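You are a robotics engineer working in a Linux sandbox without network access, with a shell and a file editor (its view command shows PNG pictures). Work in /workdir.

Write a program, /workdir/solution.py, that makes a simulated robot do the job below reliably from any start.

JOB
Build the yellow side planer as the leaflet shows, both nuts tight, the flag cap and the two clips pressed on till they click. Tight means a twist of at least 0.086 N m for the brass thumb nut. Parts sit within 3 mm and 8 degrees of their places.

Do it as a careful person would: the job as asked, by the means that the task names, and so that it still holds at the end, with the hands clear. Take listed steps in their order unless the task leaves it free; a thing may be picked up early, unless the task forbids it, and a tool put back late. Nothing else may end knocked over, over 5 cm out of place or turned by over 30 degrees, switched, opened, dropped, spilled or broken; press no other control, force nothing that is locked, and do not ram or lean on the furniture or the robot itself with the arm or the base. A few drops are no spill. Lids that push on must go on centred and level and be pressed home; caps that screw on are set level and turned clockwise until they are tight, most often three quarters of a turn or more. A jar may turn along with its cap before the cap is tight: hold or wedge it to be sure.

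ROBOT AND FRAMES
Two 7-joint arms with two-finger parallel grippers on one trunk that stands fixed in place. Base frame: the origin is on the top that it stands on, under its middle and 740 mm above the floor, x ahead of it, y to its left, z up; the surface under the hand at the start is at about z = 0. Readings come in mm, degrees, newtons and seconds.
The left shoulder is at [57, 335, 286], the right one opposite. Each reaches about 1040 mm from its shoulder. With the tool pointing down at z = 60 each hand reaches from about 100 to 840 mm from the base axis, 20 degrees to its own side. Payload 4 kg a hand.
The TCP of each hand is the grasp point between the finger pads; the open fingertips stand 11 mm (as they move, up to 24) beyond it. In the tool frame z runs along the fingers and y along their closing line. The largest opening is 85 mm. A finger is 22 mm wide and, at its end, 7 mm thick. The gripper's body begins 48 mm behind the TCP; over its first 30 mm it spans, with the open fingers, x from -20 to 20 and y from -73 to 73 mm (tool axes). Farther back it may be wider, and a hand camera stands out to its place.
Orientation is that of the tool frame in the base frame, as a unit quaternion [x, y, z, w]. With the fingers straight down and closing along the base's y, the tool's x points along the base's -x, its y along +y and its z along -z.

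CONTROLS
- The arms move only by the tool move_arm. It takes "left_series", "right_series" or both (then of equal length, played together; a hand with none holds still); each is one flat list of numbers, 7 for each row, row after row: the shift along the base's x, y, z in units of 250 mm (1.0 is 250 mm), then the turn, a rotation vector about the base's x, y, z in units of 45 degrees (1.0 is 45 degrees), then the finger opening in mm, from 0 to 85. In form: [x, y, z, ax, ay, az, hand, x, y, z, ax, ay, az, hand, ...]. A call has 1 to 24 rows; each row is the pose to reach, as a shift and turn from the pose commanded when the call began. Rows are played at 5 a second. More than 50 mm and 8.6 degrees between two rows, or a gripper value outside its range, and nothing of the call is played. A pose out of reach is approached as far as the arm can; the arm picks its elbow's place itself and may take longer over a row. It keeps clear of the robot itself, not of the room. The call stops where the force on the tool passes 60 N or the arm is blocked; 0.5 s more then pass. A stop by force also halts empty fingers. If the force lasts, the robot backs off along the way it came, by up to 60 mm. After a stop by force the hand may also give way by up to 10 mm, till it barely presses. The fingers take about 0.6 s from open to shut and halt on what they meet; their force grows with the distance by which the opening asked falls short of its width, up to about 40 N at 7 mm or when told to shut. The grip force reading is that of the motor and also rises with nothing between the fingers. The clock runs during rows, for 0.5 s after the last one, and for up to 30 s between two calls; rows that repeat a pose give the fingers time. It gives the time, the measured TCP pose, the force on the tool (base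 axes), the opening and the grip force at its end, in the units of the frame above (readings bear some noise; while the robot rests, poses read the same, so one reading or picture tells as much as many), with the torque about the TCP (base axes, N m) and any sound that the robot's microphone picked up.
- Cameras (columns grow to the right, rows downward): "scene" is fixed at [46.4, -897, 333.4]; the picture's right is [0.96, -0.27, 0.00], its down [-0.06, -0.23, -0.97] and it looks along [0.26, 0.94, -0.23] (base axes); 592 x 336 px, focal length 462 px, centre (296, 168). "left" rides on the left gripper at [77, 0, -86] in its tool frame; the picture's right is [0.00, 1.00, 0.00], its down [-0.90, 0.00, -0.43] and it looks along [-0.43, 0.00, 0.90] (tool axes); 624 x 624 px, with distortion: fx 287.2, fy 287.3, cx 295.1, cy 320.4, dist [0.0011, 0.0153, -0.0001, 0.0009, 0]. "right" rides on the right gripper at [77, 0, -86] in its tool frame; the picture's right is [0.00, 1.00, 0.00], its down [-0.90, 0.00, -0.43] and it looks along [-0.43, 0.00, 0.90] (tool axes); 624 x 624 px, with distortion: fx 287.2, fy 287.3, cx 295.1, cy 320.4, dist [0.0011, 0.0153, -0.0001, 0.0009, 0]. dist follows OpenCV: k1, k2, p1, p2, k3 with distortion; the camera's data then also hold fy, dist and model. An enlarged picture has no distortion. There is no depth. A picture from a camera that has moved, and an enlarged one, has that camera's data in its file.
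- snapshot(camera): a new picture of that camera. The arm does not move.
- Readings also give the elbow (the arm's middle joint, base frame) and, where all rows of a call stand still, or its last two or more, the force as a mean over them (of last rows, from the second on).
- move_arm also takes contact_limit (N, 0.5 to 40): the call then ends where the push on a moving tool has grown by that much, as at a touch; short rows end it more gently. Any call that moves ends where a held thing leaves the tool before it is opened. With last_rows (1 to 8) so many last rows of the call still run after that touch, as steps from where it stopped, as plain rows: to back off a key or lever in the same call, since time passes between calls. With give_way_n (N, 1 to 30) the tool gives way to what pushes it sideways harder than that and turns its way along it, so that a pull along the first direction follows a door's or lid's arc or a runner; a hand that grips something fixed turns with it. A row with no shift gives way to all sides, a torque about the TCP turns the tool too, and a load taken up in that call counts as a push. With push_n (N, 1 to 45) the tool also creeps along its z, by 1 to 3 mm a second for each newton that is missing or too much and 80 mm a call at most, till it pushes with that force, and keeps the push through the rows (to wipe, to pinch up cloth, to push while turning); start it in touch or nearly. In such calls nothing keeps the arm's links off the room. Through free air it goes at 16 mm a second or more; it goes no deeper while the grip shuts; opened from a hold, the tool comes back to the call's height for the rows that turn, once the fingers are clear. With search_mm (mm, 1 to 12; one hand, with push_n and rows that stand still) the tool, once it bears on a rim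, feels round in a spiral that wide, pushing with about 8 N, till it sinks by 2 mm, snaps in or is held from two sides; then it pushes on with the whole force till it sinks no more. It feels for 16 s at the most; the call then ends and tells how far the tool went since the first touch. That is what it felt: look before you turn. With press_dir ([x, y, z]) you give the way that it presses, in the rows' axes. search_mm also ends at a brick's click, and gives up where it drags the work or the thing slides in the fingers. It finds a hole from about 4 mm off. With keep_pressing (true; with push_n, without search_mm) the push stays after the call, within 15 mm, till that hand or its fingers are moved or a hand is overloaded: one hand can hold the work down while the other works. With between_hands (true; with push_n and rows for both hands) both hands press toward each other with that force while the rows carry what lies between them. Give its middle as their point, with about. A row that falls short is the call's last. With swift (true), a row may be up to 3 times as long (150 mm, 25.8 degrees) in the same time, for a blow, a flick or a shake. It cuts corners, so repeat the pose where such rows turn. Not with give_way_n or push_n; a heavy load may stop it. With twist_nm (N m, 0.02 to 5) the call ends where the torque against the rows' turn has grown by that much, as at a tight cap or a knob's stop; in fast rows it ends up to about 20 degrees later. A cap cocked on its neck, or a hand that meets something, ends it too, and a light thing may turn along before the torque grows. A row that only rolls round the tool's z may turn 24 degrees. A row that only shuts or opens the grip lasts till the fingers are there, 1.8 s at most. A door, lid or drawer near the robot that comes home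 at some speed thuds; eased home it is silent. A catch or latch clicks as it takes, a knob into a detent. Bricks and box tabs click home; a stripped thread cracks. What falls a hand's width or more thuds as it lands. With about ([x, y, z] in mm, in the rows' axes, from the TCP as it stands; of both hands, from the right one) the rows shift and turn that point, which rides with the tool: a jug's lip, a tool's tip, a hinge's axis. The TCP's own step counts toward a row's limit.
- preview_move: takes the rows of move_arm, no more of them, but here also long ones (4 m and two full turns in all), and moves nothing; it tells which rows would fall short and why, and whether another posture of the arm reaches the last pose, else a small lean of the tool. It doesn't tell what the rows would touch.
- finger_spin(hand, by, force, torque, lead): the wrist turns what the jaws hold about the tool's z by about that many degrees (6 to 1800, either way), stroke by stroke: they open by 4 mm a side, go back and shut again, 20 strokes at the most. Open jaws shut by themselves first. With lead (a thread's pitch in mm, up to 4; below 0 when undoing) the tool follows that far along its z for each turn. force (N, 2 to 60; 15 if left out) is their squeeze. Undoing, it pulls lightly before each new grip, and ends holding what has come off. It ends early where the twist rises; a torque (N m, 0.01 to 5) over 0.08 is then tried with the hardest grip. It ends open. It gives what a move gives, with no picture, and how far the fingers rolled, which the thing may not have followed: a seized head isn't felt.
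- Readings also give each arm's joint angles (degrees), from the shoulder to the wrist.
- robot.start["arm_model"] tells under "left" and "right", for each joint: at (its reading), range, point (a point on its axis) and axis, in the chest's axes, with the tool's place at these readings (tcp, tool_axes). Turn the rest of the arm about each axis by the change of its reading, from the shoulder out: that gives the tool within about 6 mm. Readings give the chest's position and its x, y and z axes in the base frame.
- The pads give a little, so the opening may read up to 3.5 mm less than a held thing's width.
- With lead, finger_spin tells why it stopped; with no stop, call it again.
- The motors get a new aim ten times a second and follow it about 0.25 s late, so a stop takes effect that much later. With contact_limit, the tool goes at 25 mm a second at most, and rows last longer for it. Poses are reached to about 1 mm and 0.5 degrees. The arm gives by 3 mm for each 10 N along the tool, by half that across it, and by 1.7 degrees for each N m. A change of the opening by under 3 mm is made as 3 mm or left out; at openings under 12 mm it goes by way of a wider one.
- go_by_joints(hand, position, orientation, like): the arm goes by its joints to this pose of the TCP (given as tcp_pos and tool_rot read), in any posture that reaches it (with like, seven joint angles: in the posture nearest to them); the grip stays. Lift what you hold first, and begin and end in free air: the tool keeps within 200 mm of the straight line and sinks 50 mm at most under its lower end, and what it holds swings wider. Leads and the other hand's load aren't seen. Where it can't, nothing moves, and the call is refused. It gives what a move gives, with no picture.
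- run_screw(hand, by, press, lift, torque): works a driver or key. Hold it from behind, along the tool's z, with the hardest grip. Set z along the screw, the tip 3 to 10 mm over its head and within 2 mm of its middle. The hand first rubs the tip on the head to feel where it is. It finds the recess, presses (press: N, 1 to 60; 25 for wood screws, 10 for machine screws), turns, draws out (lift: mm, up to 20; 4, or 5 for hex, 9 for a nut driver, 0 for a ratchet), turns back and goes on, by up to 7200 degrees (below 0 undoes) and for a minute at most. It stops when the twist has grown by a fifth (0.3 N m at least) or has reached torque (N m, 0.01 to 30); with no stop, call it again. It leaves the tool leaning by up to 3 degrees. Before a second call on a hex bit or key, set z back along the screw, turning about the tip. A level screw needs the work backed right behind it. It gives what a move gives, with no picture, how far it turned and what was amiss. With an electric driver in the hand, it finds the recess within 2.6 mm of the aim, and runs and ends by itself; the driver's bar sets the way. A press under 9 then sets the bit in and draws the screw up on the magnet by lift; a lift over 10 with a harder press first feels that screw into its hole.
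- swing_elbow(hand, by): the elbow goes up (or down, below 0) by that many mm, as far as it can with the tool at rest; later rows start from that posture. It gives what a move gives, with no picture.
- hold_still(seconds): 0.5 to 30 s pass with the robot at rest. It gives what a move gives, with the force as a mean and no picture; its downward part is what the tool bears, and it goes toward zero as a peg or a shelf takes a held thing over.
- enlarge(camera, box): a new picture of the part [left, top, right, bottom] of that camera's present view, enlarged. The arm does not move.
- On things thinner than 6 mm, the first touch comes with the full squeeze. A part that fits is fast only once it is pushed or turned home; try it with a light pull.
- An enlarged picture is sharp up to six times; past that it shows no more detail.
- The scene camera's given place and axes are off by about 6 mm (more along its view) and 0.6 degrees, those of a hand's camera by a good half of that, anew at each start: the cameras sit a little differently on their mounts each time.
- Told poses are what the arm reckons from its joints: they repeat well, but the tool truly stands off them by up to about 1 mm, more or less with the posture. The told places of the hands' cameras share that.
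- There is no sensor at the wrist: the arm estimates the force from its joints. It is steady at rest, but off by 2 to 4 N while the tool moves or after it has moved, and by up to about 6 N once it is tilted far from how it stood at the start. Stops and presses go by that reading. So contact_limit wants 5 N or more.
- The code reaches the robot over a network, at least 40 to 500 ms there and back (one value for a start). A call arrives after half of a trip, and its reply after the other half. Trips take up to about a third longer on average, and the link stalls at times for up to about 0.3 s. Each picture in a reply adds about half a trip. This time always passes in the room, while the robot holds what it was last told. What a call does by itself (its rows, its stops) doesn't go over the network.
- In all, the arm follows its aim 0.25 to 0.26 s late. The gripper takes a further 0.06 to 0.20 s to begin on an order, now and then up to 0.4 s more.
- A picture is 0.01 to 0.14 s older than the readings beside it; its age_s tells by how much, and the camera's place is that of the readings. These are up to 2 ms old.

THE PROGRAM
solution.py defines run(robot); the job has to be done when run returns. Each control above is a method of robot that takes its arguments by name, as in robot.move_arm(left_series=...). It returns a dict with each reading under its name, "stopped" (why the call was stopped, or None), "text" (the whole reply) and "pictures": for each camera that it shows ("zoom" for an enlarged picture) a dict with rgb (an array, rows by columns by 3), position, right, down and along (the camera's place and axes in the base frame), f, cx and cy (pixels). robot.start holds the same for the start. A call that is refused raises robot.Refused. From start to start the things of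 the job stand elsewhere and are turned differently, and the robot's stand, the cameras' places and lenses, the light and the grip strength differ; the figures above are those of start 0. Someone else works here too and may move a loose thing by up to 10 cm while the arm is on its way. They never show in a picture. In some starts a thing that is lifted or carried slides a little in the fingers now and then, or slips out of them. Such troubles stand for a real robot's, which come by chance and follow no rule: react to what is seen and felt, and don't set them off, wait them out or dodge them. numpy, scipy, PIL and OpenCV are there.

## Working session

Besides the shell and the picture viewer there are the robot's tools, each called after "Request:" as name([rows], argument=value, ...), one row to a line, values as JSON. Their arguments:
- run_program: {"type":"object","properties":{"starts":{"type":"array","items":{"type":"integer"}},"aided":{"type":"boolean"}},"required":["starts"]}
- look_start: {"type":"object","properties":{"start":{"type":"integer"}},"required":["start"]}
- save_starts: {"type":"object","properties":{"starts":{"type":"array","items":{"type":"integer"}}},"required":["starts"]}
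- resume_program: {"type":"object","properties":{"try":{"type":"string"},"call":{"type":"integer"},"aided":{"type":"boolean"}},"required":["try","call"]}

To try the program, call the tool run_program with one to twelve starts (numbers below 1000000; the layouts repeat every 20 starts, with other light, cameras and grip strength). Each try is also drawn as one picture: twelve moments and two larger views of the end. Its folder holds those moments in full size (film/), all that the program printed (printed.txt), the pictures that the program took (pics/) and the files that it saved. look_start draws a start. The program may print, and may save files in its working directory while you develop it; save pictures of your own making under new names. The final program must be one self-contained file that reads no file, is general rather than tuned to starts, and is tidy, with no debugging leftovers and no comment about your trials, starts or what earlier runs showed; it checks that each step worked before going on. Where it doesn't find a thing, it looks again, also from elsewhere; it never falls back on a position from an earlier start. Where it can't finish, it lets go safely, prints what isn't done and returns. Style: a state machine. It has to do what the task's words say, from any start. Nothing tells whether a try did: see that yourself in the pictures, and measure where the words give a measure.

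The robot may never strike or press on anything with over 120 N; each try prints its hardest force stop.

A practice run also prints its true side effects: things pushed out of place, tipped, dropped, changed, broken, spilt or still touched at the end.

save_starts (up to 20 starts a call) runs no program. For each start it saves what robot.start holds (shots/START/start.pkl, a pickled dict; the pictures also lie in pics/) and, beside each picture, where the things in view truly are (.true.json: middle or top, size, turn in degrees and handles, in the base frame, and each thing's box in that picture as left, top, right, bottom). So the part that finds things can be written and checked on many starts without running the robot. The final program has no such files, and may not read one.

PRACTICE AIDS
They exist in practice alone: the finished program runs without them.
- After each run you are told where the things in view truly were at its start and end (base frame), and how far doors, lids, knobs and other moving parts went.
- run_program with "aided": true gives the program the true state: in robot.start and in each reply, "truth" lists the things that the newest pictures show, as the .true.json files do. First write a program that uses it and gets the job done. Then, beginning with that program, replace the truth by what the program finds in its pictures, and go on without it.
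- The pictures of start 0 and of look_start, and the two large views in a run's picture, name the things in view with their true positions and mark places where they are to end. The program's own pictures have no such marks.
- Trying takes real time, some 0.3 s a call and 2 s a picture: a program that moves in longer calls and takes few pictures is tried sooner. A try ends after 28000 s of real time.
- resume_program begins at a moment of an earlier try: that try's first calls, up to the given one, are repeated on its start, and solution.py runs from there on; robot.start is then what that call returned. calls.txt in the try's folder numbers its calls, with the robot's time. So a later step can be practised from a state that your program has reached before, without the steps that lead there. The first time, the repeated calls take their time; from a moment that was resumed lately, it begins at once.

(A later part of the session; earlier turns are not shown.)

View /workdir/v/m.png

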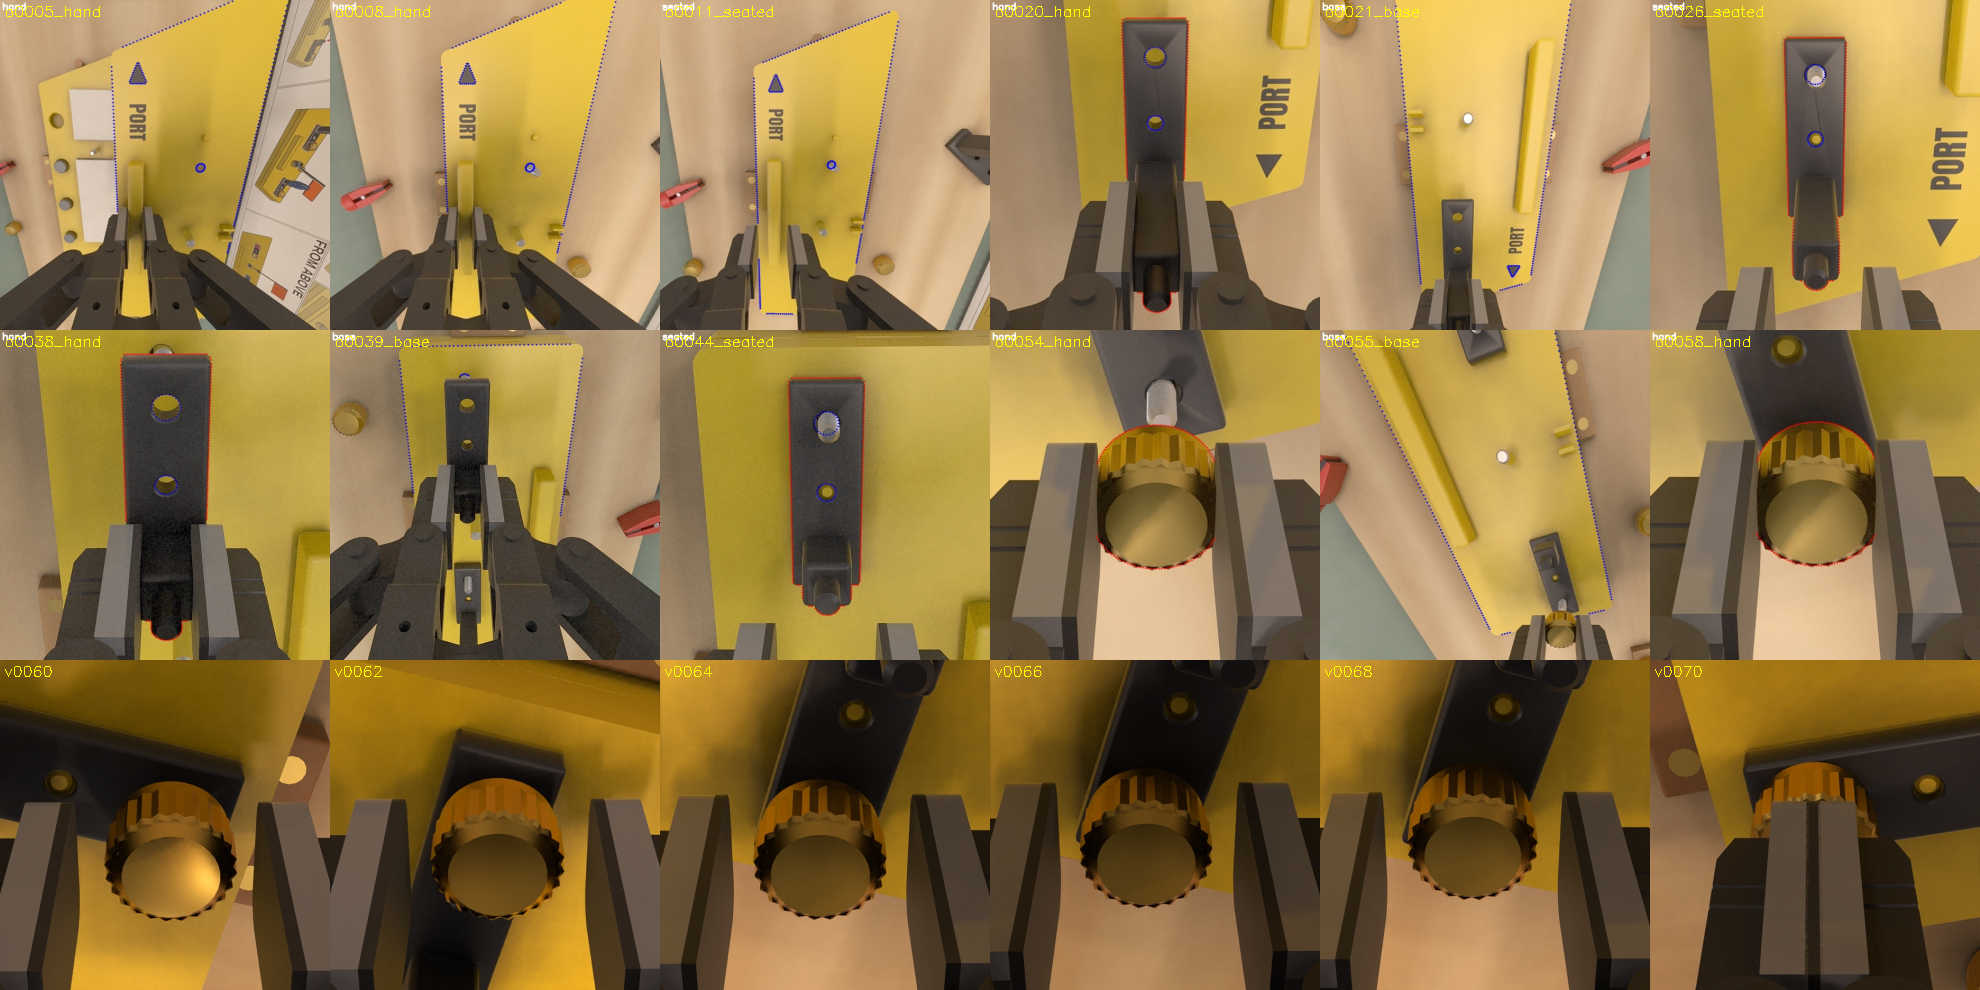

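```bash
cd /workdir && ls -la . src dev runs && wc -l src/*.py dev/*.py
```

```text
.:
total 104
drwxr-xr-x  9 agent agent  4096 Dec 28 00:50 .
drwxr-xr-x 22 root  root   4096 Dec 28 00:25 ..
drwxr-xr-x  2 agent agent  4096 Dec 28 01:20 dev
drwxr-xr-x  2 agent agent  4096 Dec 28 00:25 pics
drwxr-xr-x  8 agent agent  4096 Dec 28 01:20 runs
drwxr-xr-x 22 agent agent  4096 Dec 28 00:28 shots
-rw-r--r--  1 agent agent 65015 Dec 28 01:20 solution.py
drwxr-xr-x  2 agent agent  4096 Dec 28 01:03 src
drwxr-xr-x  3 agent agent  4096 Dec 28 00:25 start0
drwxr-xr-x  2 agent agent  4096 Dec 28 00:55 v

dev:
total 132
drwxr-xr-x 2 agent agent 4096 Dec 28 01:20 .
drwxr-xr-x 9 agent agent 4096 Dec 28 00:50 ..
-rw-r--r-- 1 agent agent 2915 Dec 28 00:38 base0.py
-rw-r--r-- 1 agent agent  252 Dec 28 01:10 build.py
-rw-r--r-- 1 agent agent 1932 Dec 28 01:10 debug.py
-rw-r--r-- 1 agent agent 6024 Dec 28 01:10 exp1.py
-rw-r--r-- 1 agent agent 1946 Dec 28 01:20 exp2.py
-rw-r--r-- 1 agent agent 6761 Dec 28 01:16 explib.py
-rw-r--r-- 1 agent agent  814 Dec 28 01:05 fromtruth.py
-rw-r--r-- 1 agent agent 1453 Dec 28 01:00 he.pk
-rw-r--r-- 1 agent agent 4332 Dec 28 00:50 hull.pk
-rw-r--r-- 1 agent agent 4420 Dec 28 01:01 lib.py
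-rwxr-xr-x 1 agent agent  310 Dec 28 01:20 log.sh
-rw-r--r-- 1 agent agent 1310 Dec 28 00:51 m_fin.py
-rw-r--r-- 1 agent agent 1550 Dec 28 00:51 m_he.py
-rw-r--r-- 1 agent agent 1791 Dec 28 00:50 m_hull.py
-rw-r--r-- 1 agent agent 1182 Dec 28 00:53 m_ik.py
-rw-r--r-- 1 agent agent 3396 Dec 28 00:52 m_parts.py
-rw-r--r-- 1 agent agent 3910 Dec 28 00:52 m_parts2.py
-rw-r--r-- 1 agent agent 2501 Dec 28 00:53 m_parts3.py
-rw-r--r-- 1 agent agent  966 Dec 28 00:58 m_room.py
-rw-r--r-- 1 agent agent  597 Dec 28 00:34 mont.py
-rw-r--r-- 1 agent agent 1193 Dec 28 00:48 rect.py
-rw-r--r-- 1 agent agent  637 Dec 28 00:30 st.py
-rw-r--r-- 1 agent agent  762 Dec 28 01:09 t_cal.py
-rw-r--r-- 1 agent agent 1105 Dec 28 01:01 t_kin.py
-rw-r--r-- 1 agent agent 1487 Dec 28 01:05 t_plan.py
-rw-r--r-- 1 agent agent 2146 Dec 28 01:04 t_why.py
-rw-r--r-- 1 agent agent  798 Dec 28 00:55 truth.py

runs:
total 32
drwxr-xr-x 8 agent agent 4096 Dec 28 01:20 .
drwxr-xr-x 9 agent agent 4096 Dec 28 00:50 ..
drwxr-xr-x 4 agent agent 4096 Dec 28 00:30 002_start0
drwxr-xr-x 4 agent agent 4096 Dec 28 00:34 003_start0
drwxr-xr-x 4 agent agent 4096 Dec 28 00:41 004_start0
drwxr-xr-x 4 agent agent 4096 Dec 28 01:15 005_start0
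drwxr-xr-x 3 agent agent 4096 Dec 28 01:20 006_start0
drwxr-xr-x 4 agent agent 4096 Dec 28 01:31 007_start0

src:
total 76
drwxr-xr-x 2 agent agent  4096 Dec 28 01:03 .
drwxr-xr-x 9 agent agent  4096 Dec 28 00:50 ..
-rw-r--r-- 1 agent agent  6261 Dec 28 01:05 a_geom.py
-rw-r--r-- 1 agent agent  5686 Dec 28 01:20 b_parts.py
-rw-r--r-- 1 agent agent 10111 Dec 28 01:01 c_fit.py
-rw-r--r-- 1 agent agent  9346 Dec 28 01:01 d_arm.py
-rw-r--r-- 1 agent agent  5126 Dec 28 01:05 e_kinds.py
-rw-r--r-- 1 agent agent  3595 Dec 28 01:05 f_world.py
-rw-r--r-- 1 agent agent 13433 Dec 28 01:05 g_plan.py
   184 src/a_geom.py
   123 src/b_parts.py
   201 src/c_fit.py
   187 src/d_arm.py
   104 src/e_kinds.py
    88 src/f_world.py
   272 src/g_plan.py
    52 dev/base0.py
     4 dev/build.py
    34 dev/debug.py
    99 dev/exp1.py
    28 dev/exp2.py
   111 dev/explib.py
    14 dev/fromtruth.py
    69 dev/lib.py
    21 dev/m_fin.py
    26 dev/m_he.py
    25 dev/m_hull.py
    22 dev/m_ik.py
    34 dev/m_parts.py
    40 dev/m_parts2.py
    33 dev/m_parts3.py
    21 dev/m_room.py
    10 dev/mont.py
    19 dev/rect.py
    17 dev/st.py
    11 dev/t_cal.py
    19 dev/t_kin.py
    28 dev/t_plan.py
    37 dev/t_why.py
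    10 dev/truth.py
  1943 total
```

```bash
cd /workdir && cat src/a_geom.py src/b_parts.py
```

```text
import collections
import contextlib
import functools
import heapq
import itertools
from dataclasses import dataclass, field

import cv2
import numpy as np
from scipy.spatial import ConvexHull, cKDTree
from scipy.spatial.distance import cdist
from scipy.spatial.transform import Rotation

EX, EY, EZ = np.eye(3)


# ---------------------------------------------------------------- poses (4 x 4, mm and degrees)

def unit(v):
    v = np.asarray(v, float)
    return v / np.maximum(np.linalg.norm(v, axis=-1, keepdims=True), 1e-12)


def pose(rot=None, at=(0, 0, 0)):
    T = np.eye(4)
    if rot is not None:
        T[:3, :3] = rot
    T[:3, 3] = at
    return T


def shift(x=0.0, y=0.0, z=0.0):
    return pose(at=(x, y, z))


def rotation(vector):
    return cv2.Rodrigues(np.radians(np.asarray(vector, float)))[0]


def rotation_vector(rot):
    skew = np.array([rot[2, 1] - rot[1, 2], rot[0, 2] - rot[2, 0], rot[1, 0] - rot[0, 1]]) / 2
    cosine = (rot[0, 0] + rot[1, 1] + rot[2, 2] - 1) / 2
    if cosine < -0.9:
        return np.degrees(Rotation.from_matrix(rot[:3, :3]).as_rotvec())
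    return np.degrees(skew / np.sinc(np.arctan2(np.sqrt(skew @ skew), cosine) / np.pi))


def turn(axis, degrees):
    return pose(rotation(unit(axis) * degrees))


def inv(T):
    return pose(T[:3, :3].T, -T[:3, :3].T @ T[:3, 3])


def apply(T, points):
    return np.asarray(points, float) @ T[:3, :3].T + T[:3, 3]


def nudged(T, step):
    """T shifted by step[:3] and turned about its own origin by step[3:], in the parent's axes."""
    return pose(rotation(step[3:]) @ T[:3, :3], T[:3, 3] + step[:3])


def step_between(A, B):
    """The step for which nudged(A, step) is B."""
    return np.r_[B[:3, 3] - A[:3, 3], rotation_vector(B[:3, :3] @ A[:3, :3].T)]


def angle_between(a, b):
    return float(np.degrees(np.arccos(np.clip(unit(a) @ unit(b), -1, 1))))


def swing(a, b):
    """The smallest rotation that takes direction a to direction b."""
    axis = np.cross(unit(a), unit(b))
    if np.linalg.norm(axis) < 1e-8:
        axis = np.cross(a, EX if abs(unit(a)[0]) < 0.9 else EY)
    return rotation(unit(axis) * angle_between(a, b))


def yaw_of(T):
    return float(np.degrees(np.arctan2(T[1, 0] - T[0, 1], T[0, 0] + T[1, 1])))


def levelled(T):
    return pose(rotation(EZ * yaw_of(T)), T[:3, 3])


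# ---------------------------------------------------------------- shapes

class Solid:
    """The convex hull of some corners, grown by a rounding radius."""

    def __init__(self, corners, rounding=0.0, outlined=True):
        self.corners = np.asarray(corners, float)
        self.rounding = rounding
        self.outlined = outlined
        self.planes = np.unique(np.round(ConvexHull(self.corners).equations, 4), axis=0)
        self.planes[:, 3] -= rounding

    def gap(self, points):
        return (points @ self.planes[:, :3].T + self.planes[:, 3]).max(axis=1)

    def hides(self, eye, points, grown=0.0):
        """Which points lie behind or inside the solid, seen from the eye."""
        start = self.planes[:, :3] @ eye + self.planes[:, 3] - grown
        slope = (points - eye) @ self.planes[:, :3].T
        slope = np.where(np.abs(slope) < 1e-9, 1e-9, slope)
        cut = -start / slope
        enter = np.where(slope < 0, cut, 0.0).max(axis=1)
        leave = np.where(slope > 0, cut, 1.0).min(axis=1)
        return enter < np.minimum(leave, 1.0)

    def skin(self, spacing):
        """Points spread over the surface."""
        hull = ConvexHull(self.corners)
        points = []
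        for (a, b, c), plane in zip(self.corners[hull.simplices], hull.equations):
            n = int(max(np.linalg.norm(b - a), np.linalg.norm(c - a), np.linalg.norm(c - b)) / spacing * 1.5) + 1
            i, j = np.triu_indices(n + 1)
            points.append(a + np.outer(i / n, b - a) + np.outer(1 - j / n, c - a) + plane[:3] * self.rounding)
        points = np.vstack(points)
        return points[np.unique(np.round(points / spacing), axis=0, return_index=True)[1]]


def box(xs, ys, zs, rounding=0.0, outlined=True):
    spans = [(min(s) + rounding, max(s) - rounding) for s in (xs, ys, zs)]
    return Solid(list(itertools.product(*spans)), rounding, outlined)


def ring(x, y, z, radius, count=36):
    a = np.arange(count) * 2 * np.pi / count
    return np.c_[x + radius * np.cos(a), y + radius * np.sin(a), np.full(count, float(z))]


def lathe(profile, x=0.0, y=0.0, count=36, outlined=True):
    """A turned solid from (radius, z) pairs."""
    return Solid(np.vstack([ring(x, y, z, r, count) for r, z in profile]), outlined=outlined)


def mark(corners, facing=EZ, spacing=2.0, closed=True, trim=0.0):
    """A line on a face: rows of point, direction and the face's normal."""
    corners = np.asarray(corners, float)
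    rows = []
    for a, b in zip(corners, np.roll(corners, -1, axis=0) if closed else corners[1:]):
        length = np.linalg.norm(b - a) - 2 * trim
        n = max(1, round(length / spacing))
        for s in trim + (np.arange(n) + 0.5) * length / n:
            rows.append(np.r_[a + unit(b - a) * s, unit(b - a), facing])
    return np.array(rows)


def round_mark(x, y, z, radius, facing=EZ, count=24):
    points = ring(x, y, z, radius, count)
    return np.c_[points, np.cross(EZ, unit(points - (x, y, z))), np.tile(facing, (count, 1))]


class Shape:
    """A rigid thing: convex solids, and lines on them that show in a picture."""

    def __init__(self, solids, marks=()):
        self.solids = list(solids)
        self.marks = np.vstack(marks) if len(marks) else np.zeros((0, 9))
        self._skins = {}

    def skin(self, spacing=2.5):
        if spacing not in self._skins:
            self._skins[spacing] = np.vstack([s.skin(spacing) for s in self.solids])
        return self._skins[spacing]

    def gap(self, points):
        return np.min([s.gap(points) for s in self.solids], axis=0)

    def hides(self, T, eye, points, grown=0.0):
        back = inv(T)
        eye, points = apply(back, eye), apply(back, points)
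        hidden = np.zeros(len(points), bool)
        for solid in self.solids:
            hidden |= solid.hides(eye, points, grown)
        return hidden

    def lowest(self, T):
        return min(apply(T, s.corners)[:, 2].min() - s.rounding for s in self.solids)


# ---------------------------------------------------------------- the parts (each with z = 0 at its underside)

OUTLINE = [(-45, -125), (-45, 95), (45, 125), (45, -125)]
HALF_THICKNESS = 13.0                       # of the hull and of the cover
STUDS = [(13, 30), (13, -108)]              # bow, stern
SLUG_HOLES = [(-31, y) for y in (-90, -40, 10, 60)]
POCKETS = [(-95, 20), (40, 90)]             # their ends along y; both span x from -12 to 38
POCKET_DEPTH = 10.0
PIVOT = (8, -20)
PLATE_THICKNESS = 4.7
BOARD_TOP = 18.0


def flat(points, z):
    return [(x, y, z) for x, y in points]


def rectangle(xs, ys):
    return [(xs[0], ys[0]), (xs[1], ys[0]), (xs[1], ys[1]), (xs[0], ys[1])]


def slab():
    return Solid(flat(OUTLINE, 0) + flat(OUTLINE, HALF_THICKNESS), outlined=False)


def hull_shape():
    top = HALF_THICKNESS
    studs = [lathe([(2.5, top), (2.5, top + 27.8), (1.45, top + 28.8)], x, y, 12, False) for x, y in STUDS]
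    pockets = [mark(flat(rectangle((-12, 38), ends), top), trim=1.5) for ends in POCKETS]
    return Shape([slab()] + studs, [mark(flat(OUTLINE, top), trim=6)] + pockets)


def cover_shape():
    top = HALF_THICKNESS
    solids = [slab(), box((-35, -25), (-55, 35), (top - 3, top + 14), 1.5, False),
              lathe([(3, top), (3, top + 17.2), (2.2, top + 18)], *PIVOT, 16, False)]
    solids += [lathe([(2, top), (2, top + 4.5)], 13, y, 12, False) for y in (50, -90)]
    solids += [box((35, 43), (PIVOT[1] + 2.5 * s, PIVOT[1] + 5.5 * s), (top - 1, top + 8), 0, False) for s in (-1, 1)]
    arrow = mark(flat([(-35.4, 79.9), (-24.8, 79.9), (-30.1, 90.9)], top), spacing=1.2, trim=0.6)
    return Shape(solids, [mark(flat(OUTLINE, top), trim=6), arrow] + [round_mark(x, y, top, 2.9) for x, y in STUDS])


def bracket_shape(post, height):
    """A plate with its stud hole at the origin, and a post with a peg on top at y = post."""
    return Shape([box((-9, 9), (-10, post + 9), (0, PLATE_THICKNESS), 0.5),
                  box((-6, 6), (post - 6, post + 6), (1, height), 1.55),
                  lathe([(3, height - 1), (3, height + 8), (1.8, height + 9.2)], 0, post, 16)],
                 [round_mark(0, 0, PLATE_THICKNESS, 2.9), round_mark(0, post - 18, PLATE_THICKNESS, 2.35)])


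def foam_shape(length):
    half = length / 2
    return Shape([box((-24.5, 24.5), (-half, half), (0, 18), 1.6)])


def slug_shape():
    return Shape([lathe([(6.7, 0), (7.45, 1.5), (7.45, 16.5), (6.7, 18)])],
                 [round_mark(0, 0, 18, 6.7), round_mark(0, 0, 0, 6.7, -EZ)])


def nut_shape():
    return Shape([lathe([(8.5, 0), (9.0, 0.6), (9.0, 10.3), (6.9, 12.5)])], [round_mark(0, 0, 0, 3.2, -EZ)])


def cap_shape():
    return Shape([lathe([(6.5, 0), (6.8, 0.4), (6.8, 8.0), (5.0, 12.0)])], [round_mark(0, 0, 0, 3.2, -EZ)])


def flag_shape():
    return Shape([lathe([(7.25, 0), (7.25, 7.9), (6.55, 8.6)]), box((5, 115.5), (-2, 2), (1.5, 5.5), 0.7),
                  box((80.8, 115.5), (-45, 0), (2.5, 4.5), 0.3)], [round_mark(0, 0, 8.6, 3.95)])


def clip_shape():
    jaws = [(x * 6.35, y * half, z) for x in (-1, 1) for y in (-1, 1) for half, z in ((6.8, 11.5), (6.8, 24.2), (3.1, 41.2))]
    return Shape([lathe([(7.0, 0), (7.95, 0.9), (7.95, 11.2)]), Solid(jaws, 0.5)],
                 [np.c_[ring(0, 0, 0, 1.5, 10)[:, [2, 0, 1]] + (7.3 * s, 0, 20.9),
                        np.cross(EX, ring(0, 0, 0, 1, 10)[:, [2, 0, 1]]), np.tile(s * EX, (10, 1))] for s in (-1, 1)])


# ---------------------------------------------------------------- the hand (in the tool's frame)

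def fingertip(opening):
    """How far the fingertips stand beyond the TCP."""
    return float(np.sqrt(57.15 ** 2 - (opening / 2 - 5.2) ** 2) - 33.0)


def pad(opening, side):
    tip, a = fingertip(opening), np.radians(np.linspace(0, 90, 7))
    profile = [(s * (5.9 + 5.1 * np.cos(t)), tip - 5.1 + 5.1 * np.sin(t)) for s in (-1, 1) for t in a]
    profile += [(-11, tip - 37.5), (11, tip - 37.5)]
    return Solid([(x, side * (opening / 2 + y), z) for x, z in profile for y in (0, 6.5)])


@functools.lru_cache(None)
def hand_shape(opening):
    """The pads first, then the fingers' backs, their links and the gripper's body."""
    tip, half = fingertip(opening), opening / 2
    solids = [pad(opening, s) for s in (-1, 1)]
    solids += [box((-7.5, 7.5), (s * (half + 6), s * (half + 14)), (tip - 40, tip - 5.5), 0, False) for s in (-1, 1)]
    for s in (-1, 1):
        knuckle = [(half + 1, tip - 37), (half + 17, tip - 36), (half + 33, tip - 45), (half + 33, tip - 54), (half + 1, tip - 50)]
        outer = [(half + 22, tip - 50), (half + 33, tip - 46), (70, -68), (70, -92), (30, -96)]
        inner = [(half + 2, tip - 42), (half + 14, tip - 42), (20, -80), (6, -80)]
        for outline, depth in ((knuckle, 14), (outer, 14), (inner, 19.5)):
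            solids.append(Solid([(x, s * y, z) for x in (-depth, depth) for y, z in outline], outlined=False))
    solids += [box((-20, 20), (-22, 22), (-100, -50), 0, False), lathe([(30, -72), (39, -95), (45, -170)], count=12, outlined=False),
               box((-55, -29), (-18, 18), (-122, -80), 0, False)]
    return Shape(solids)


CAMERA_HOUSINGS = [box((40, 102), (-17, 17), (-118, -80)), box((35, 77), (-47, 47), (-167, -138))]


@functools.lru_cache(None)
def hand_probes(opening):
    """Points on the hand, and the room that each of them needs."""
    solids = hand_shape(opening).solids + CAMERA_HOUSINGS
    grades = [(2.5, 0.8)] * 2 + [(3.0, 1.0)] * 2 + [(5.0, 3.0)] * 7 + [(14.0, 8.0)] * 4
    skins = [solid.skin(spacing) for solid, (spacing, _) in zip(solids, grades)]
    return np.vstack(skins), np.concatenate([np.full(len(skin), room) for skin, (_, room) in zip(skins, grades)])
```

```bash
cd /workdir && cat src/c_fit.py src/d_arm.py
```

```text
# ---------------------------------------------------------------- fitting shapes to pictures

PIXEL_ORIGIN = 0.0
EDGE_FLOOR = 0.012      # the contrast from which a step in a picture counts as an edge
EDGE_DOUBT = 4.0        # neighbouring edge points err together, so each counts for less


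class View:
    """A picture without distortion, its camera's pose, and the (shape, pose) pairs that may hide things in it."""

    def __init__(self, picture, camera, screens=(), tool=None):
        self.rgb = picture["rgb"]
        self.f = picture["f"]
        self.centre = np.array([picture["cx"], picture["cy"]]) + PIXEL_ORIGIN
        self.camera = camera
        self.screens = list(screens)
        self.tool = tool
        self.size = np.array(self.rgb.shape[1::-1])

    def smooth(self):
        return cv2.GaussianBlur(self.rgb.astype(np.float32), (0, 0), 0.9)

    @property
    def eye(self):
        return self.camera[:3, 3]

    def project(self, points):
        local = (np.asarray(points, float) - self.eye) @ self.camera[:3, :3]
        depth = np.maximum(local[..., 2], 1.0)
        return self.centre + self.f * local[..., :2] / depth[..., None], depth

    def at_height(self, pixels, z):
        flat = (np.asarray(pixels, float) - self.centre) / self.f
        rays = np.concatenate([flat, np.ones_like(flat[..., :1])], axis=-1) @ self.camera[:3, :3].T
        return self.eye + rays * ((z - self.eye[2]) / np.minimum(rays[..., 2], -1e-3))[..., None]

    def inside(self, pixels, border=0.0):
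        return np.all((pixels >= np.reshape(border, (-1, 1))) & (pixels <= self.size - 1 - np.reshape(border, (-1, 1))), axis=-1)

    def sees(self, points, grown=0.5):
        seen = self.inside(self.project(points)[0], 2.0)
        for shape, T in self.screens:
            seen &= ~shape.hides(T, self.eye, points, grown)
        return seen

    def outlines(self, shape, T):
        """For each solid: its outline's corners in the shape's frame, their pixels, and the rounding in pixels."""
        for solid in shape.solids:
            pixels, depth = self.project(apply(T, solid.corners))
            order = cv2.convexHull(pixels.astype(np.float32), returnPoints=False)[:, 0]
            yield solid, solid.corners[order], pixels[order], solid.rounding * self.f / depth.mean()

    def mask(self, shape, T, grown=0.0):
        image = np.zeros(self.size[::-1], np.uint8)
        scale = self.f / self.project(T[:3, 3])[1]
        for _, _, pixels, rounding in self.outlines(shape, T):
            polygon = np.round(np.clip(pixels, -2e4, 2e4) * 8).astype(np.int32)
            cv2.fillConvexPoly(image, polygon, 1, shift=3)
            width = int(min(2 * (rounding + grown * scale), 200))
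            if width > 1:
                cv2.polylines(image, [polygon], True, 1, width, shift=3)
        return image.astype(bool)


def outward(pixels):
    """Outward normals of the sides of a convex polygon, and the sides' lengths."""
    sides = np.roll(pixels, -1, axis=0) - pixels
    normals = unit(sides[:, ::-1] * (1, -1))
    if np.sum(normals * (pixels - pixels.mean(axis=0))) < 0:
        normals = -normals
    return normals, np.linalg.norm(sides, axis=1)


def edge_points(shape, T, view, spacing=5.0):
    """Where the shape's edges ought to show: points (shape's frame), picture normals, and which are outline."""
    outlines = [(s, c, p, r) + outward(p) for s, c, p, r in view.outlines(shape, T)]
    points, normals = [np.zeros((0, 3))], [np.zeros((0, 2))]
    for solid, corners, pixels, rounding, side_normals, lengths in outlines:
        if not solid.outlined:
            continue
        ends = np.cumsum(lengths)
        along = np.arange(spacing / 2, ends[-1], max(spacing, ends[-1] / 400))
        side = np.searchsorted(ends, along)
        share = (1 - (ends[side] - along) / np.maximum(lengths[side], 1e-9))[:, None]
        local = corners[side] * (1 - share) + corners[(side + 1) % len(corners)] * share
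        normal = side_normals[side]
        world = apply(T, local)
        lines = view.project(world)[0] - view.centre
        across = unit(np.c_[normal, -np.sum(normal * lines, axis=1) / view.f]) @ view.camera[:3, :3].T
        local = local + solid.rounding * across @ T[:3, :3]
        at = view.project(apply(T, local))[0]
        free = np.ones(len(at), bool)
        for other, _, polygon, grown, other_normals, _ in outlines:
            if other is not solid:
                free &= (at @ other_normals.T - np.sum(polygon * other_normals, axis=1)).max(axis=1) > grown + 1.5
        points.append(local[free])
        normals.append(normal[free])
    count = sum(map(len, points))
    if len(shape.marks):
        world = apply(T, shape.marks[:, :3])
        facing = np.sum(unit(view.eye - world) * (shape.marks[:, 6:] @ T[:3, :3].T), axis=1) > 0.2
        facing &= ~shape.hides(T, view.eye, world + shape.marks[:, 6:] @ T[:3, :3].T * 0.3)
        shown = shape.marks[facing]
        direction = view.project(apply(T, shown[:, :3] + 0.1 * shown[:, 3:6]))[0] - view.project(world[facing])[0]
        points.append(shown[:, :3])
        normals.append(unit(direction[:, ::-1] * (1, -1)))
    points, normals = np.vstack(points), np.vstack(normals)
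    outline = np.arange(len(points)) < count
    seen = view.sees(apply(T, points)) if len(points) else np.zeros(0, bool)
    return points[seen], normals[seen], outline[seen]


def sample(image, pixels):
    pixels = pixels.astype(np.float32)
    return cv2.remap(image, pixels[..., 0], pixels[..., 1], cv2.INTER_LINEAR, borderMode=cv2.BORDER_REPLICATE)


class Edges:
    """The strongest steps in a picture across each expected edge point."""

    KEPT = 4

    def __init__(self, shape, T, view, reach, likeness=None):
        self.view = view
        self.points, self.normals, self.outline = edge_points(shape, T, view)
        self.found = self.strength = np.zeros((0, self.KEPT))
        if not len(self.points):
            return
        pixels, depth = view.project(apply(T, self.points))
        half = int(np.clip(reach * view.f / np.median(depth), 3, 70)) + 3
        steps = np.arange(-half, half + 1)
        line = pixels[:, None] + self.normals[:, None] * steps[:, None]
        aside = self.normals[:, None, ::-1] * (1.5, -1.5)
        profile = sum(sample(view.smooth, line + k * aside) for k in (-1, 0, 1)) / 3
        change = (profile[:, 2:] - profile[:, :-2]) / 2
        height = np.linalg.norm(change, axis=2)
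        contrast = np.linalg.norm(change / (profile[:, 1:-1] + 25), axis=2)
        middle, before, after = height[:, 1:-1], height[:, :-2], height[:, 2:]
        strength = np.where((middle >= before) & (middle > after), contrast[:, 1:-1], 0.0)
        if likeness is not None:
            inner = sample(likeness, line[:, 2:-2] - 3 * self.normals[:, None])
            outer = sample(likeness, line[:, 2:-2] + 3 * self.normals[:, None])
            strength *= np.where(self.outline[:, None], 0.3 + 1.2 * np.clip(inner - outer, -0.15, 1), 1.0)
        fine = 0.5 * (before - after) / np.minimum(before - 2 * middle + after, -1e-6)
        best = np.argsort(-strength, axis=1)[:, :self.KEPT]
        offsets = np.take_along_axis(steps[2:-2] + np.clip(fine, -0.5, 0.5), best, axis=1)
        self.found = np.sum(pixels * self.normals, axis=1)[:, None] + offsets
        self.strength = np.take_along_axis(strength, best, axis=1)

    def misses(self, T):
        """Distance (mm) from each expected point to each step, and its change with a nudge of T."""
        world = apply(T, self.points)
        pixels, depth = self.view.project(world)
        lines = (pixels - self.view.centre) / self.view.f
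        across = np.c_[self.normals, -np.sum(self.normals * lines, axis=1)] @ self.view.camera[:3, :3].T
        slope = np.c_[across, np.radians(np.cross(world - T[:3, 3], across))]
        return (self.found - np.sum(pixels * self.normals, axis=1)[:, None]) * (depth / self.view.f)[:, None], slope

    def pulls(self, T, spread):
        """The likeliest step for each point: its miss, its weight and the slope."""
        miss, slope = self.misses(T)
        strongest = self.strength.max(axis=1, keepdims=True) + 1e-9
        belief = self.strength ** 2 / (self.strength ** 2 + EDGE_FLOOR ** 2) * (0.15 + 0.85 * self.strength / strongest)
        belief = belief * np.exp(-0.5 * (miss / spread) ** 2)
        best = belief.argmax(axis=1)[:, None]
        return np.take_along_axis(miss, best, axis=1)[:, 0], np.take_along_axis(belief, best, axis=1)[:, 0], slope


@dataclass
class Fit:
    pose: np.ndarray
    support: float        # the share of expected edge points that the pictures bear out
    count: int            # how many edge points were in view


def fit_shape(shape, T, views, sigma, reach=2.0, expected=None, likeness=None):
    """Moves a shape until its edges lie on those of the views.

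    sigma tells how far (mm, degrees; the views' axes) it may be from `expected`, which is T if left out.
    """
    expected = T if expected is None else expected
    stiffness = np.diag(1 / np.square(np.asarray(sigma, float)))
    likeness = likeness or [None] * len(views)
    pixel = max(view.project(T[:3, 3])[1] / view.f for view in views)
    finest = max(0.15, 0.7 * pixel)
    spreads = [max(finest, reach * 0.6 ** k) for k in range(max(0, int(np.log(reach / finest) / 0.51)) + 3)]
    for spread in spreads:
        edges = [Edges(shape, T, view, 2 * spread, like) for view, like in zip(views, likeness)]
        edges = [e for e in edges if len(e.points)]
        if not edges:
            return Fit(T, 0.0, 0)
        for _ in range(4):
            miss, weight, slope = (np.concatenate(x) for x in zip(*(e.pulls(T, spread) for e in edges)))
            scaled = slope.T * (weight / (EDGE_DOUBT * spread) ** 2)
            T = nudged(T, np.linalg.solve(scaled @ slope + stiffness,
                                          scaled @ miss + stiffness @ step_between(T, expected)))
    weight = np.concatenate([e.pulls(T, 2 * finest)[1] for e in edges])
    return Fit(T, float(weight.mean()), len(weight))


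# ---------------------------------------------------------------- the arms

class Setback(Exception):
    """A move did not go as planned; the step has to be taken up anew."""


class Chain:
    """An arm's kinematics."""

    SWIVELS = (0, -35, 35, -70, 70)

    def __init__(self, model, chest):
        self.limits = np.array(model["range"])
        self.axes, self.points = unit(model["axis"]), np.array(model["point"]) + chest
        self.home = pose(np.array(model["tool_axes"]).T, np.array(model["tcp"]) + chest)
        self.home, self.points, self.axes = self.forward(-np.array(model["at"]))
        self.signs = np.sign(self.axes.sum(axis=1))
        self.shoulder = np.r_[self.points[0, :2], self.points[1, 2]]
        self.wrist = apply(inv(self.home), self.points[5])

    def forward(self, joints):
        """The tool's pose, and a point on each joint's axis with its direction."""
        rot, at, points, axes = np.eye(3), np.zeros(3), np.empty((7, 3)), np.empty((7, 3))
        for k, (point, axis) in enumerate(zip(self.points, self.axes)):
            points[k], axes[k] = rot @ point + at, rot @ axis
            rot = rot @ rotation(axis * joints[k])
            at = points[k] - rot @ point
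        return pose(rot, at) @ self.home, points, axes

    def follow(self, joints, goal, rounds=2):
        """The joints after a short step to the goal, made with the least joint motion."""
        for _ in range(rounds):
            tool, points, axes = self.forward(joints)
            slope = np.r_[np.radians(np.cross(axes, tool[:3, 3] - points)).T, axes.T]
            joints = joints + slope.T @ np.linalg.solve(slope @ slope.T + 1e-4 * np.eye(6), step_between(tool, goal))
        return joints

    def strain(self, joints):
        """Grows toward the joints' limits, and is infinite close to them."""
        spare = np.minimum(joints - self.limits[:, 0], self.limits[:, 1] - joints)
        if spare.min() < 3.0:
            return np.inf
        return float(np.sum(np.clip(1 - spare / (30, 20, 30, 12, 40, 15, 25), 0, 1) ** 2)
                     + 0.3 * (joints[2] / 70) ** 2 + 0.3 * (joints[4] / 90) ** 2)

    def postures(self, goal):
        """Rough joint angles that reach the goal with the elbow up, the easiest first."""
        upper, fore = np.diff(self.points[[1, 3, 5], 2])
        x, y, z = apply(goal, self.wrist) - self.shoulder
        bend = (x * x + y * y + z * z - upper ** 2 - fore ** 2) / (2 * upper * fore)
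        found = []
        for swivel in np.radians(self.SWIVELS) if abs(bend) < 0.95 else ():
            out = fore * np.sqrt(1 - bend ** 2)
            if x * x + y * y <= (out * np.sin(swivel)) ** 2:
                continue
            ahead = np.sqrt(x * x + y * y - (out * np.sin(swivel)) ** 2)
            arm = np.degrees([np.arctan2(y, x) - np.arctan2(out * np.sin(swivel), ahead),
                              np.arctan2(ahead, z) - np.arctan2(out * np.cos(swivel), upper + fore * bend),
                              swivel, np.arccos(bend)])
            rest = functools.reduce(np.matmul, [rotation(axis * a) for axis, a in zip((EZ, EY, EZ, EY), arm)]).T
            rest = rest @ goal[:3, :3] @ self.home[:3, :3].T
            for s in (1, -1):
                wrist = np.degrees([np.arctan2(s * rest[1, 2], s * rest[0, 2]), s * np.arccos(np.clip(rest[2, 2], -1, 1)),
                                    np.arctan2(s * rest[2, 1], -s * rest[2, 0])])
                joints = np.r_[arm, wrist] * self.signs
                found.append((self.strain(joints), joints))
        return sorted((entry for entry in found if entry[0] < np.inf), key=lambda entry: entry[0])

    def bones(self, joints):
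        """Centres of balls that fill the arm: six for the upper arm, then the forearm and the wrist."""
        tool, points, _ = self.forward(joints)
        return np.vstack([np.linspace(points[1], points[3], 6), np.linspace(points[3], points[5], 6)[1:],
                          np.linspace(points[5], apply(tool, (0, 0, -170)), 4)[1:]])


def line(start, goal, step, turn_step):
    """Poses from the start (left out) to the goal."""
    change = step_between(start, goal)
    count = int(max(np.linalg.norm(change[:3]) / step, np.linalg.norm(change[3:]) / turn_step) + 0.999) or 1
    return [nudged(start, change * k / count) for k in range(1, count + 1)]


class Link:
    """The robot, and its newest readings."""

    def __init__(self, robot):
        self.robot = robot
        self.readings = robot.start

    def call(self, control, **arguments):
        try:
            reply = getattr(self.robot, control)(**arguments)
        except self.robot.Refused as refusal:
            raise Setback(f"{control} was refused: {refusal}") from refusal
        if "left_tcp_pos" in reply:
            self.readings = reply
        return reply


class Arm:
    """One arm with its hand and camera. Poses are in the frame that both arms share."""

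    PITCH = np.radians(25.5)
    NOMINAL_MOUNT = pose(np.c_[EY, (-np.cos(PITCH), 0, -np.sin(PITCH)), (-np.sin(PITCH), 0, np.cos(PITCH))], (77, 0, -86))

    def __init__(self, link, name):
        start = link.robot.start
        self.link = link
        self.name = name
        self.chain = Chain(start["arm_model"][name], np.array(start["chest position"]))
        self.lens = start["pictures"][name]
        self.mount = self.NOMINAL_MOUNT
        self.offset = np.zeros(3)           # from what this arm tells to the shared frame
        self.aim = self.tool                # the pose last commanded
        self.opening = min(85.0, self.width)

    def reading(self, what):
        return np.array(self.link.readings[f"{self.name}_{what}"], float)

    @property
    def tool(self):
        return pose(Rotation.from_quat(self.reading("tool_rot")).as_matrix(), self.reading("tcp_pos") + self.offset)

    @property
    def joints(self):
        return self.reading("joint angles")

    @property
    def width(self):
        return float(self.reading("grip_width"))

    def play(self, poses, openings=None, **options):
        """Runs through the poses, one for each row. Returns the last reply; a stop ends the run."""
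        openings = [self.opening] * len(poses) if openings is None else openings
        for first in range(0, len(poses), 24):
            chunk, widths = poses[first:first + 24], openings[first:first + 24]
            rows = [np.r_[step_between(self.aim, goal) / (250, 250, 250, 45, 45, 45), width] for goal, width in zip(chunk, widths)]
            reply = self.link.call("move_arm", **{f"{self.name}_series": np.ravel(rows).tolist()}, **options)
            self.aim, self.opening = chunk[-1], widths[-1]
            if reply["stopped"] or options.keys() & {"push_n", "give_way_n"} or "out of reach" in reply["text"]:
                self.aim = self.tool
            if reply["stopped"]:
                break
        return reply

    def move(self, *goals, step=30.0, **options):
        """Goes through the goals in straight lines, in free air."""
        poses = [self.aim]
        for goal in goals:
            poses += line(poses[-1], goal, step, 6.0)
        reply = self.play(poses[1:], **options)
        miss = step_between(self.tool, goals[-1])
        if reply["stopped"] or np.linalg.norm(miss[:3]) > 6 or np.linalg.norm(miss[3:]) > 3:
            self.aim = self.tool
            raise Setback(f"the {self.name} arm was stopped: {reply['stopped'] or 'it fell short'}")

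    def feel(self, goal, force, step=3.0):
        """Goes straight toward the goal till it meets that force. Tells whether it did."""
        return bool(self.play(line(self.aim, goal, step, 2.0), contact_limit=force)["stopped"])

    def set_opening(self, opening):
        self.play([self.aim], [float(np.clip(opening, 0, 85))])

    def go_by_joints(self, goal, joints):
        reply = self.link.call("go_by_joints", hand=self.name, position=(goal[:3, 3] - self.offset).tolist(),
                               orientation=Rotation.from_matrix(goal[:3, :3]).as_quat().tolist(), like=joints.tolist())
        self.aim = goal
        if reply["stopped"] or np.linalg.norm(step_between(self.tool, goal)) > 6:
            self.aim = self.tool
            raise Setback(f"the {self.name} arm was stopped: {reply['stopped'] or 'it fell short'}")

    def look(self, points=None, border=6.0):
        """A view that takes in the points with a border (mm), or all that the camera sees."""
        size = self.lens["rgb"].shape[0]
        middle, half = np.full(2, size / 2), size / 2
        if points is not None:
            pixels, depth = View(self.lens, self.tool @ self.mount).project(points)
            low, high = np.clip([pixels.min(axis=0), pixels.max(axis=0)], 0, size)
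            half = np.clip((high - low).max() / 2 + border * self.lens["f"] / np.median(depth), size / 12, size / 2)
            middle = np.clip((low + high) / 2, half, size - half)
        window = [int(round(v)) for v in np.r_[middle - half, middle + half]]
        picture = self.link.call("enlarge", camera=self.name, box=window)["pictures"]["zoom"]
        u, _, vt = np.linalg.svd(np.c_[picture["right"], picture["down"], picture["along"]])
        tool = pose(u @ vt @ self.NOMINAL_MOUNT[:3, :3].T, self.tool[:3, 3])
        return View(picture, tool @ self.mount, [(hand_shape(round(self.width, 1)), tool)], tool)
```

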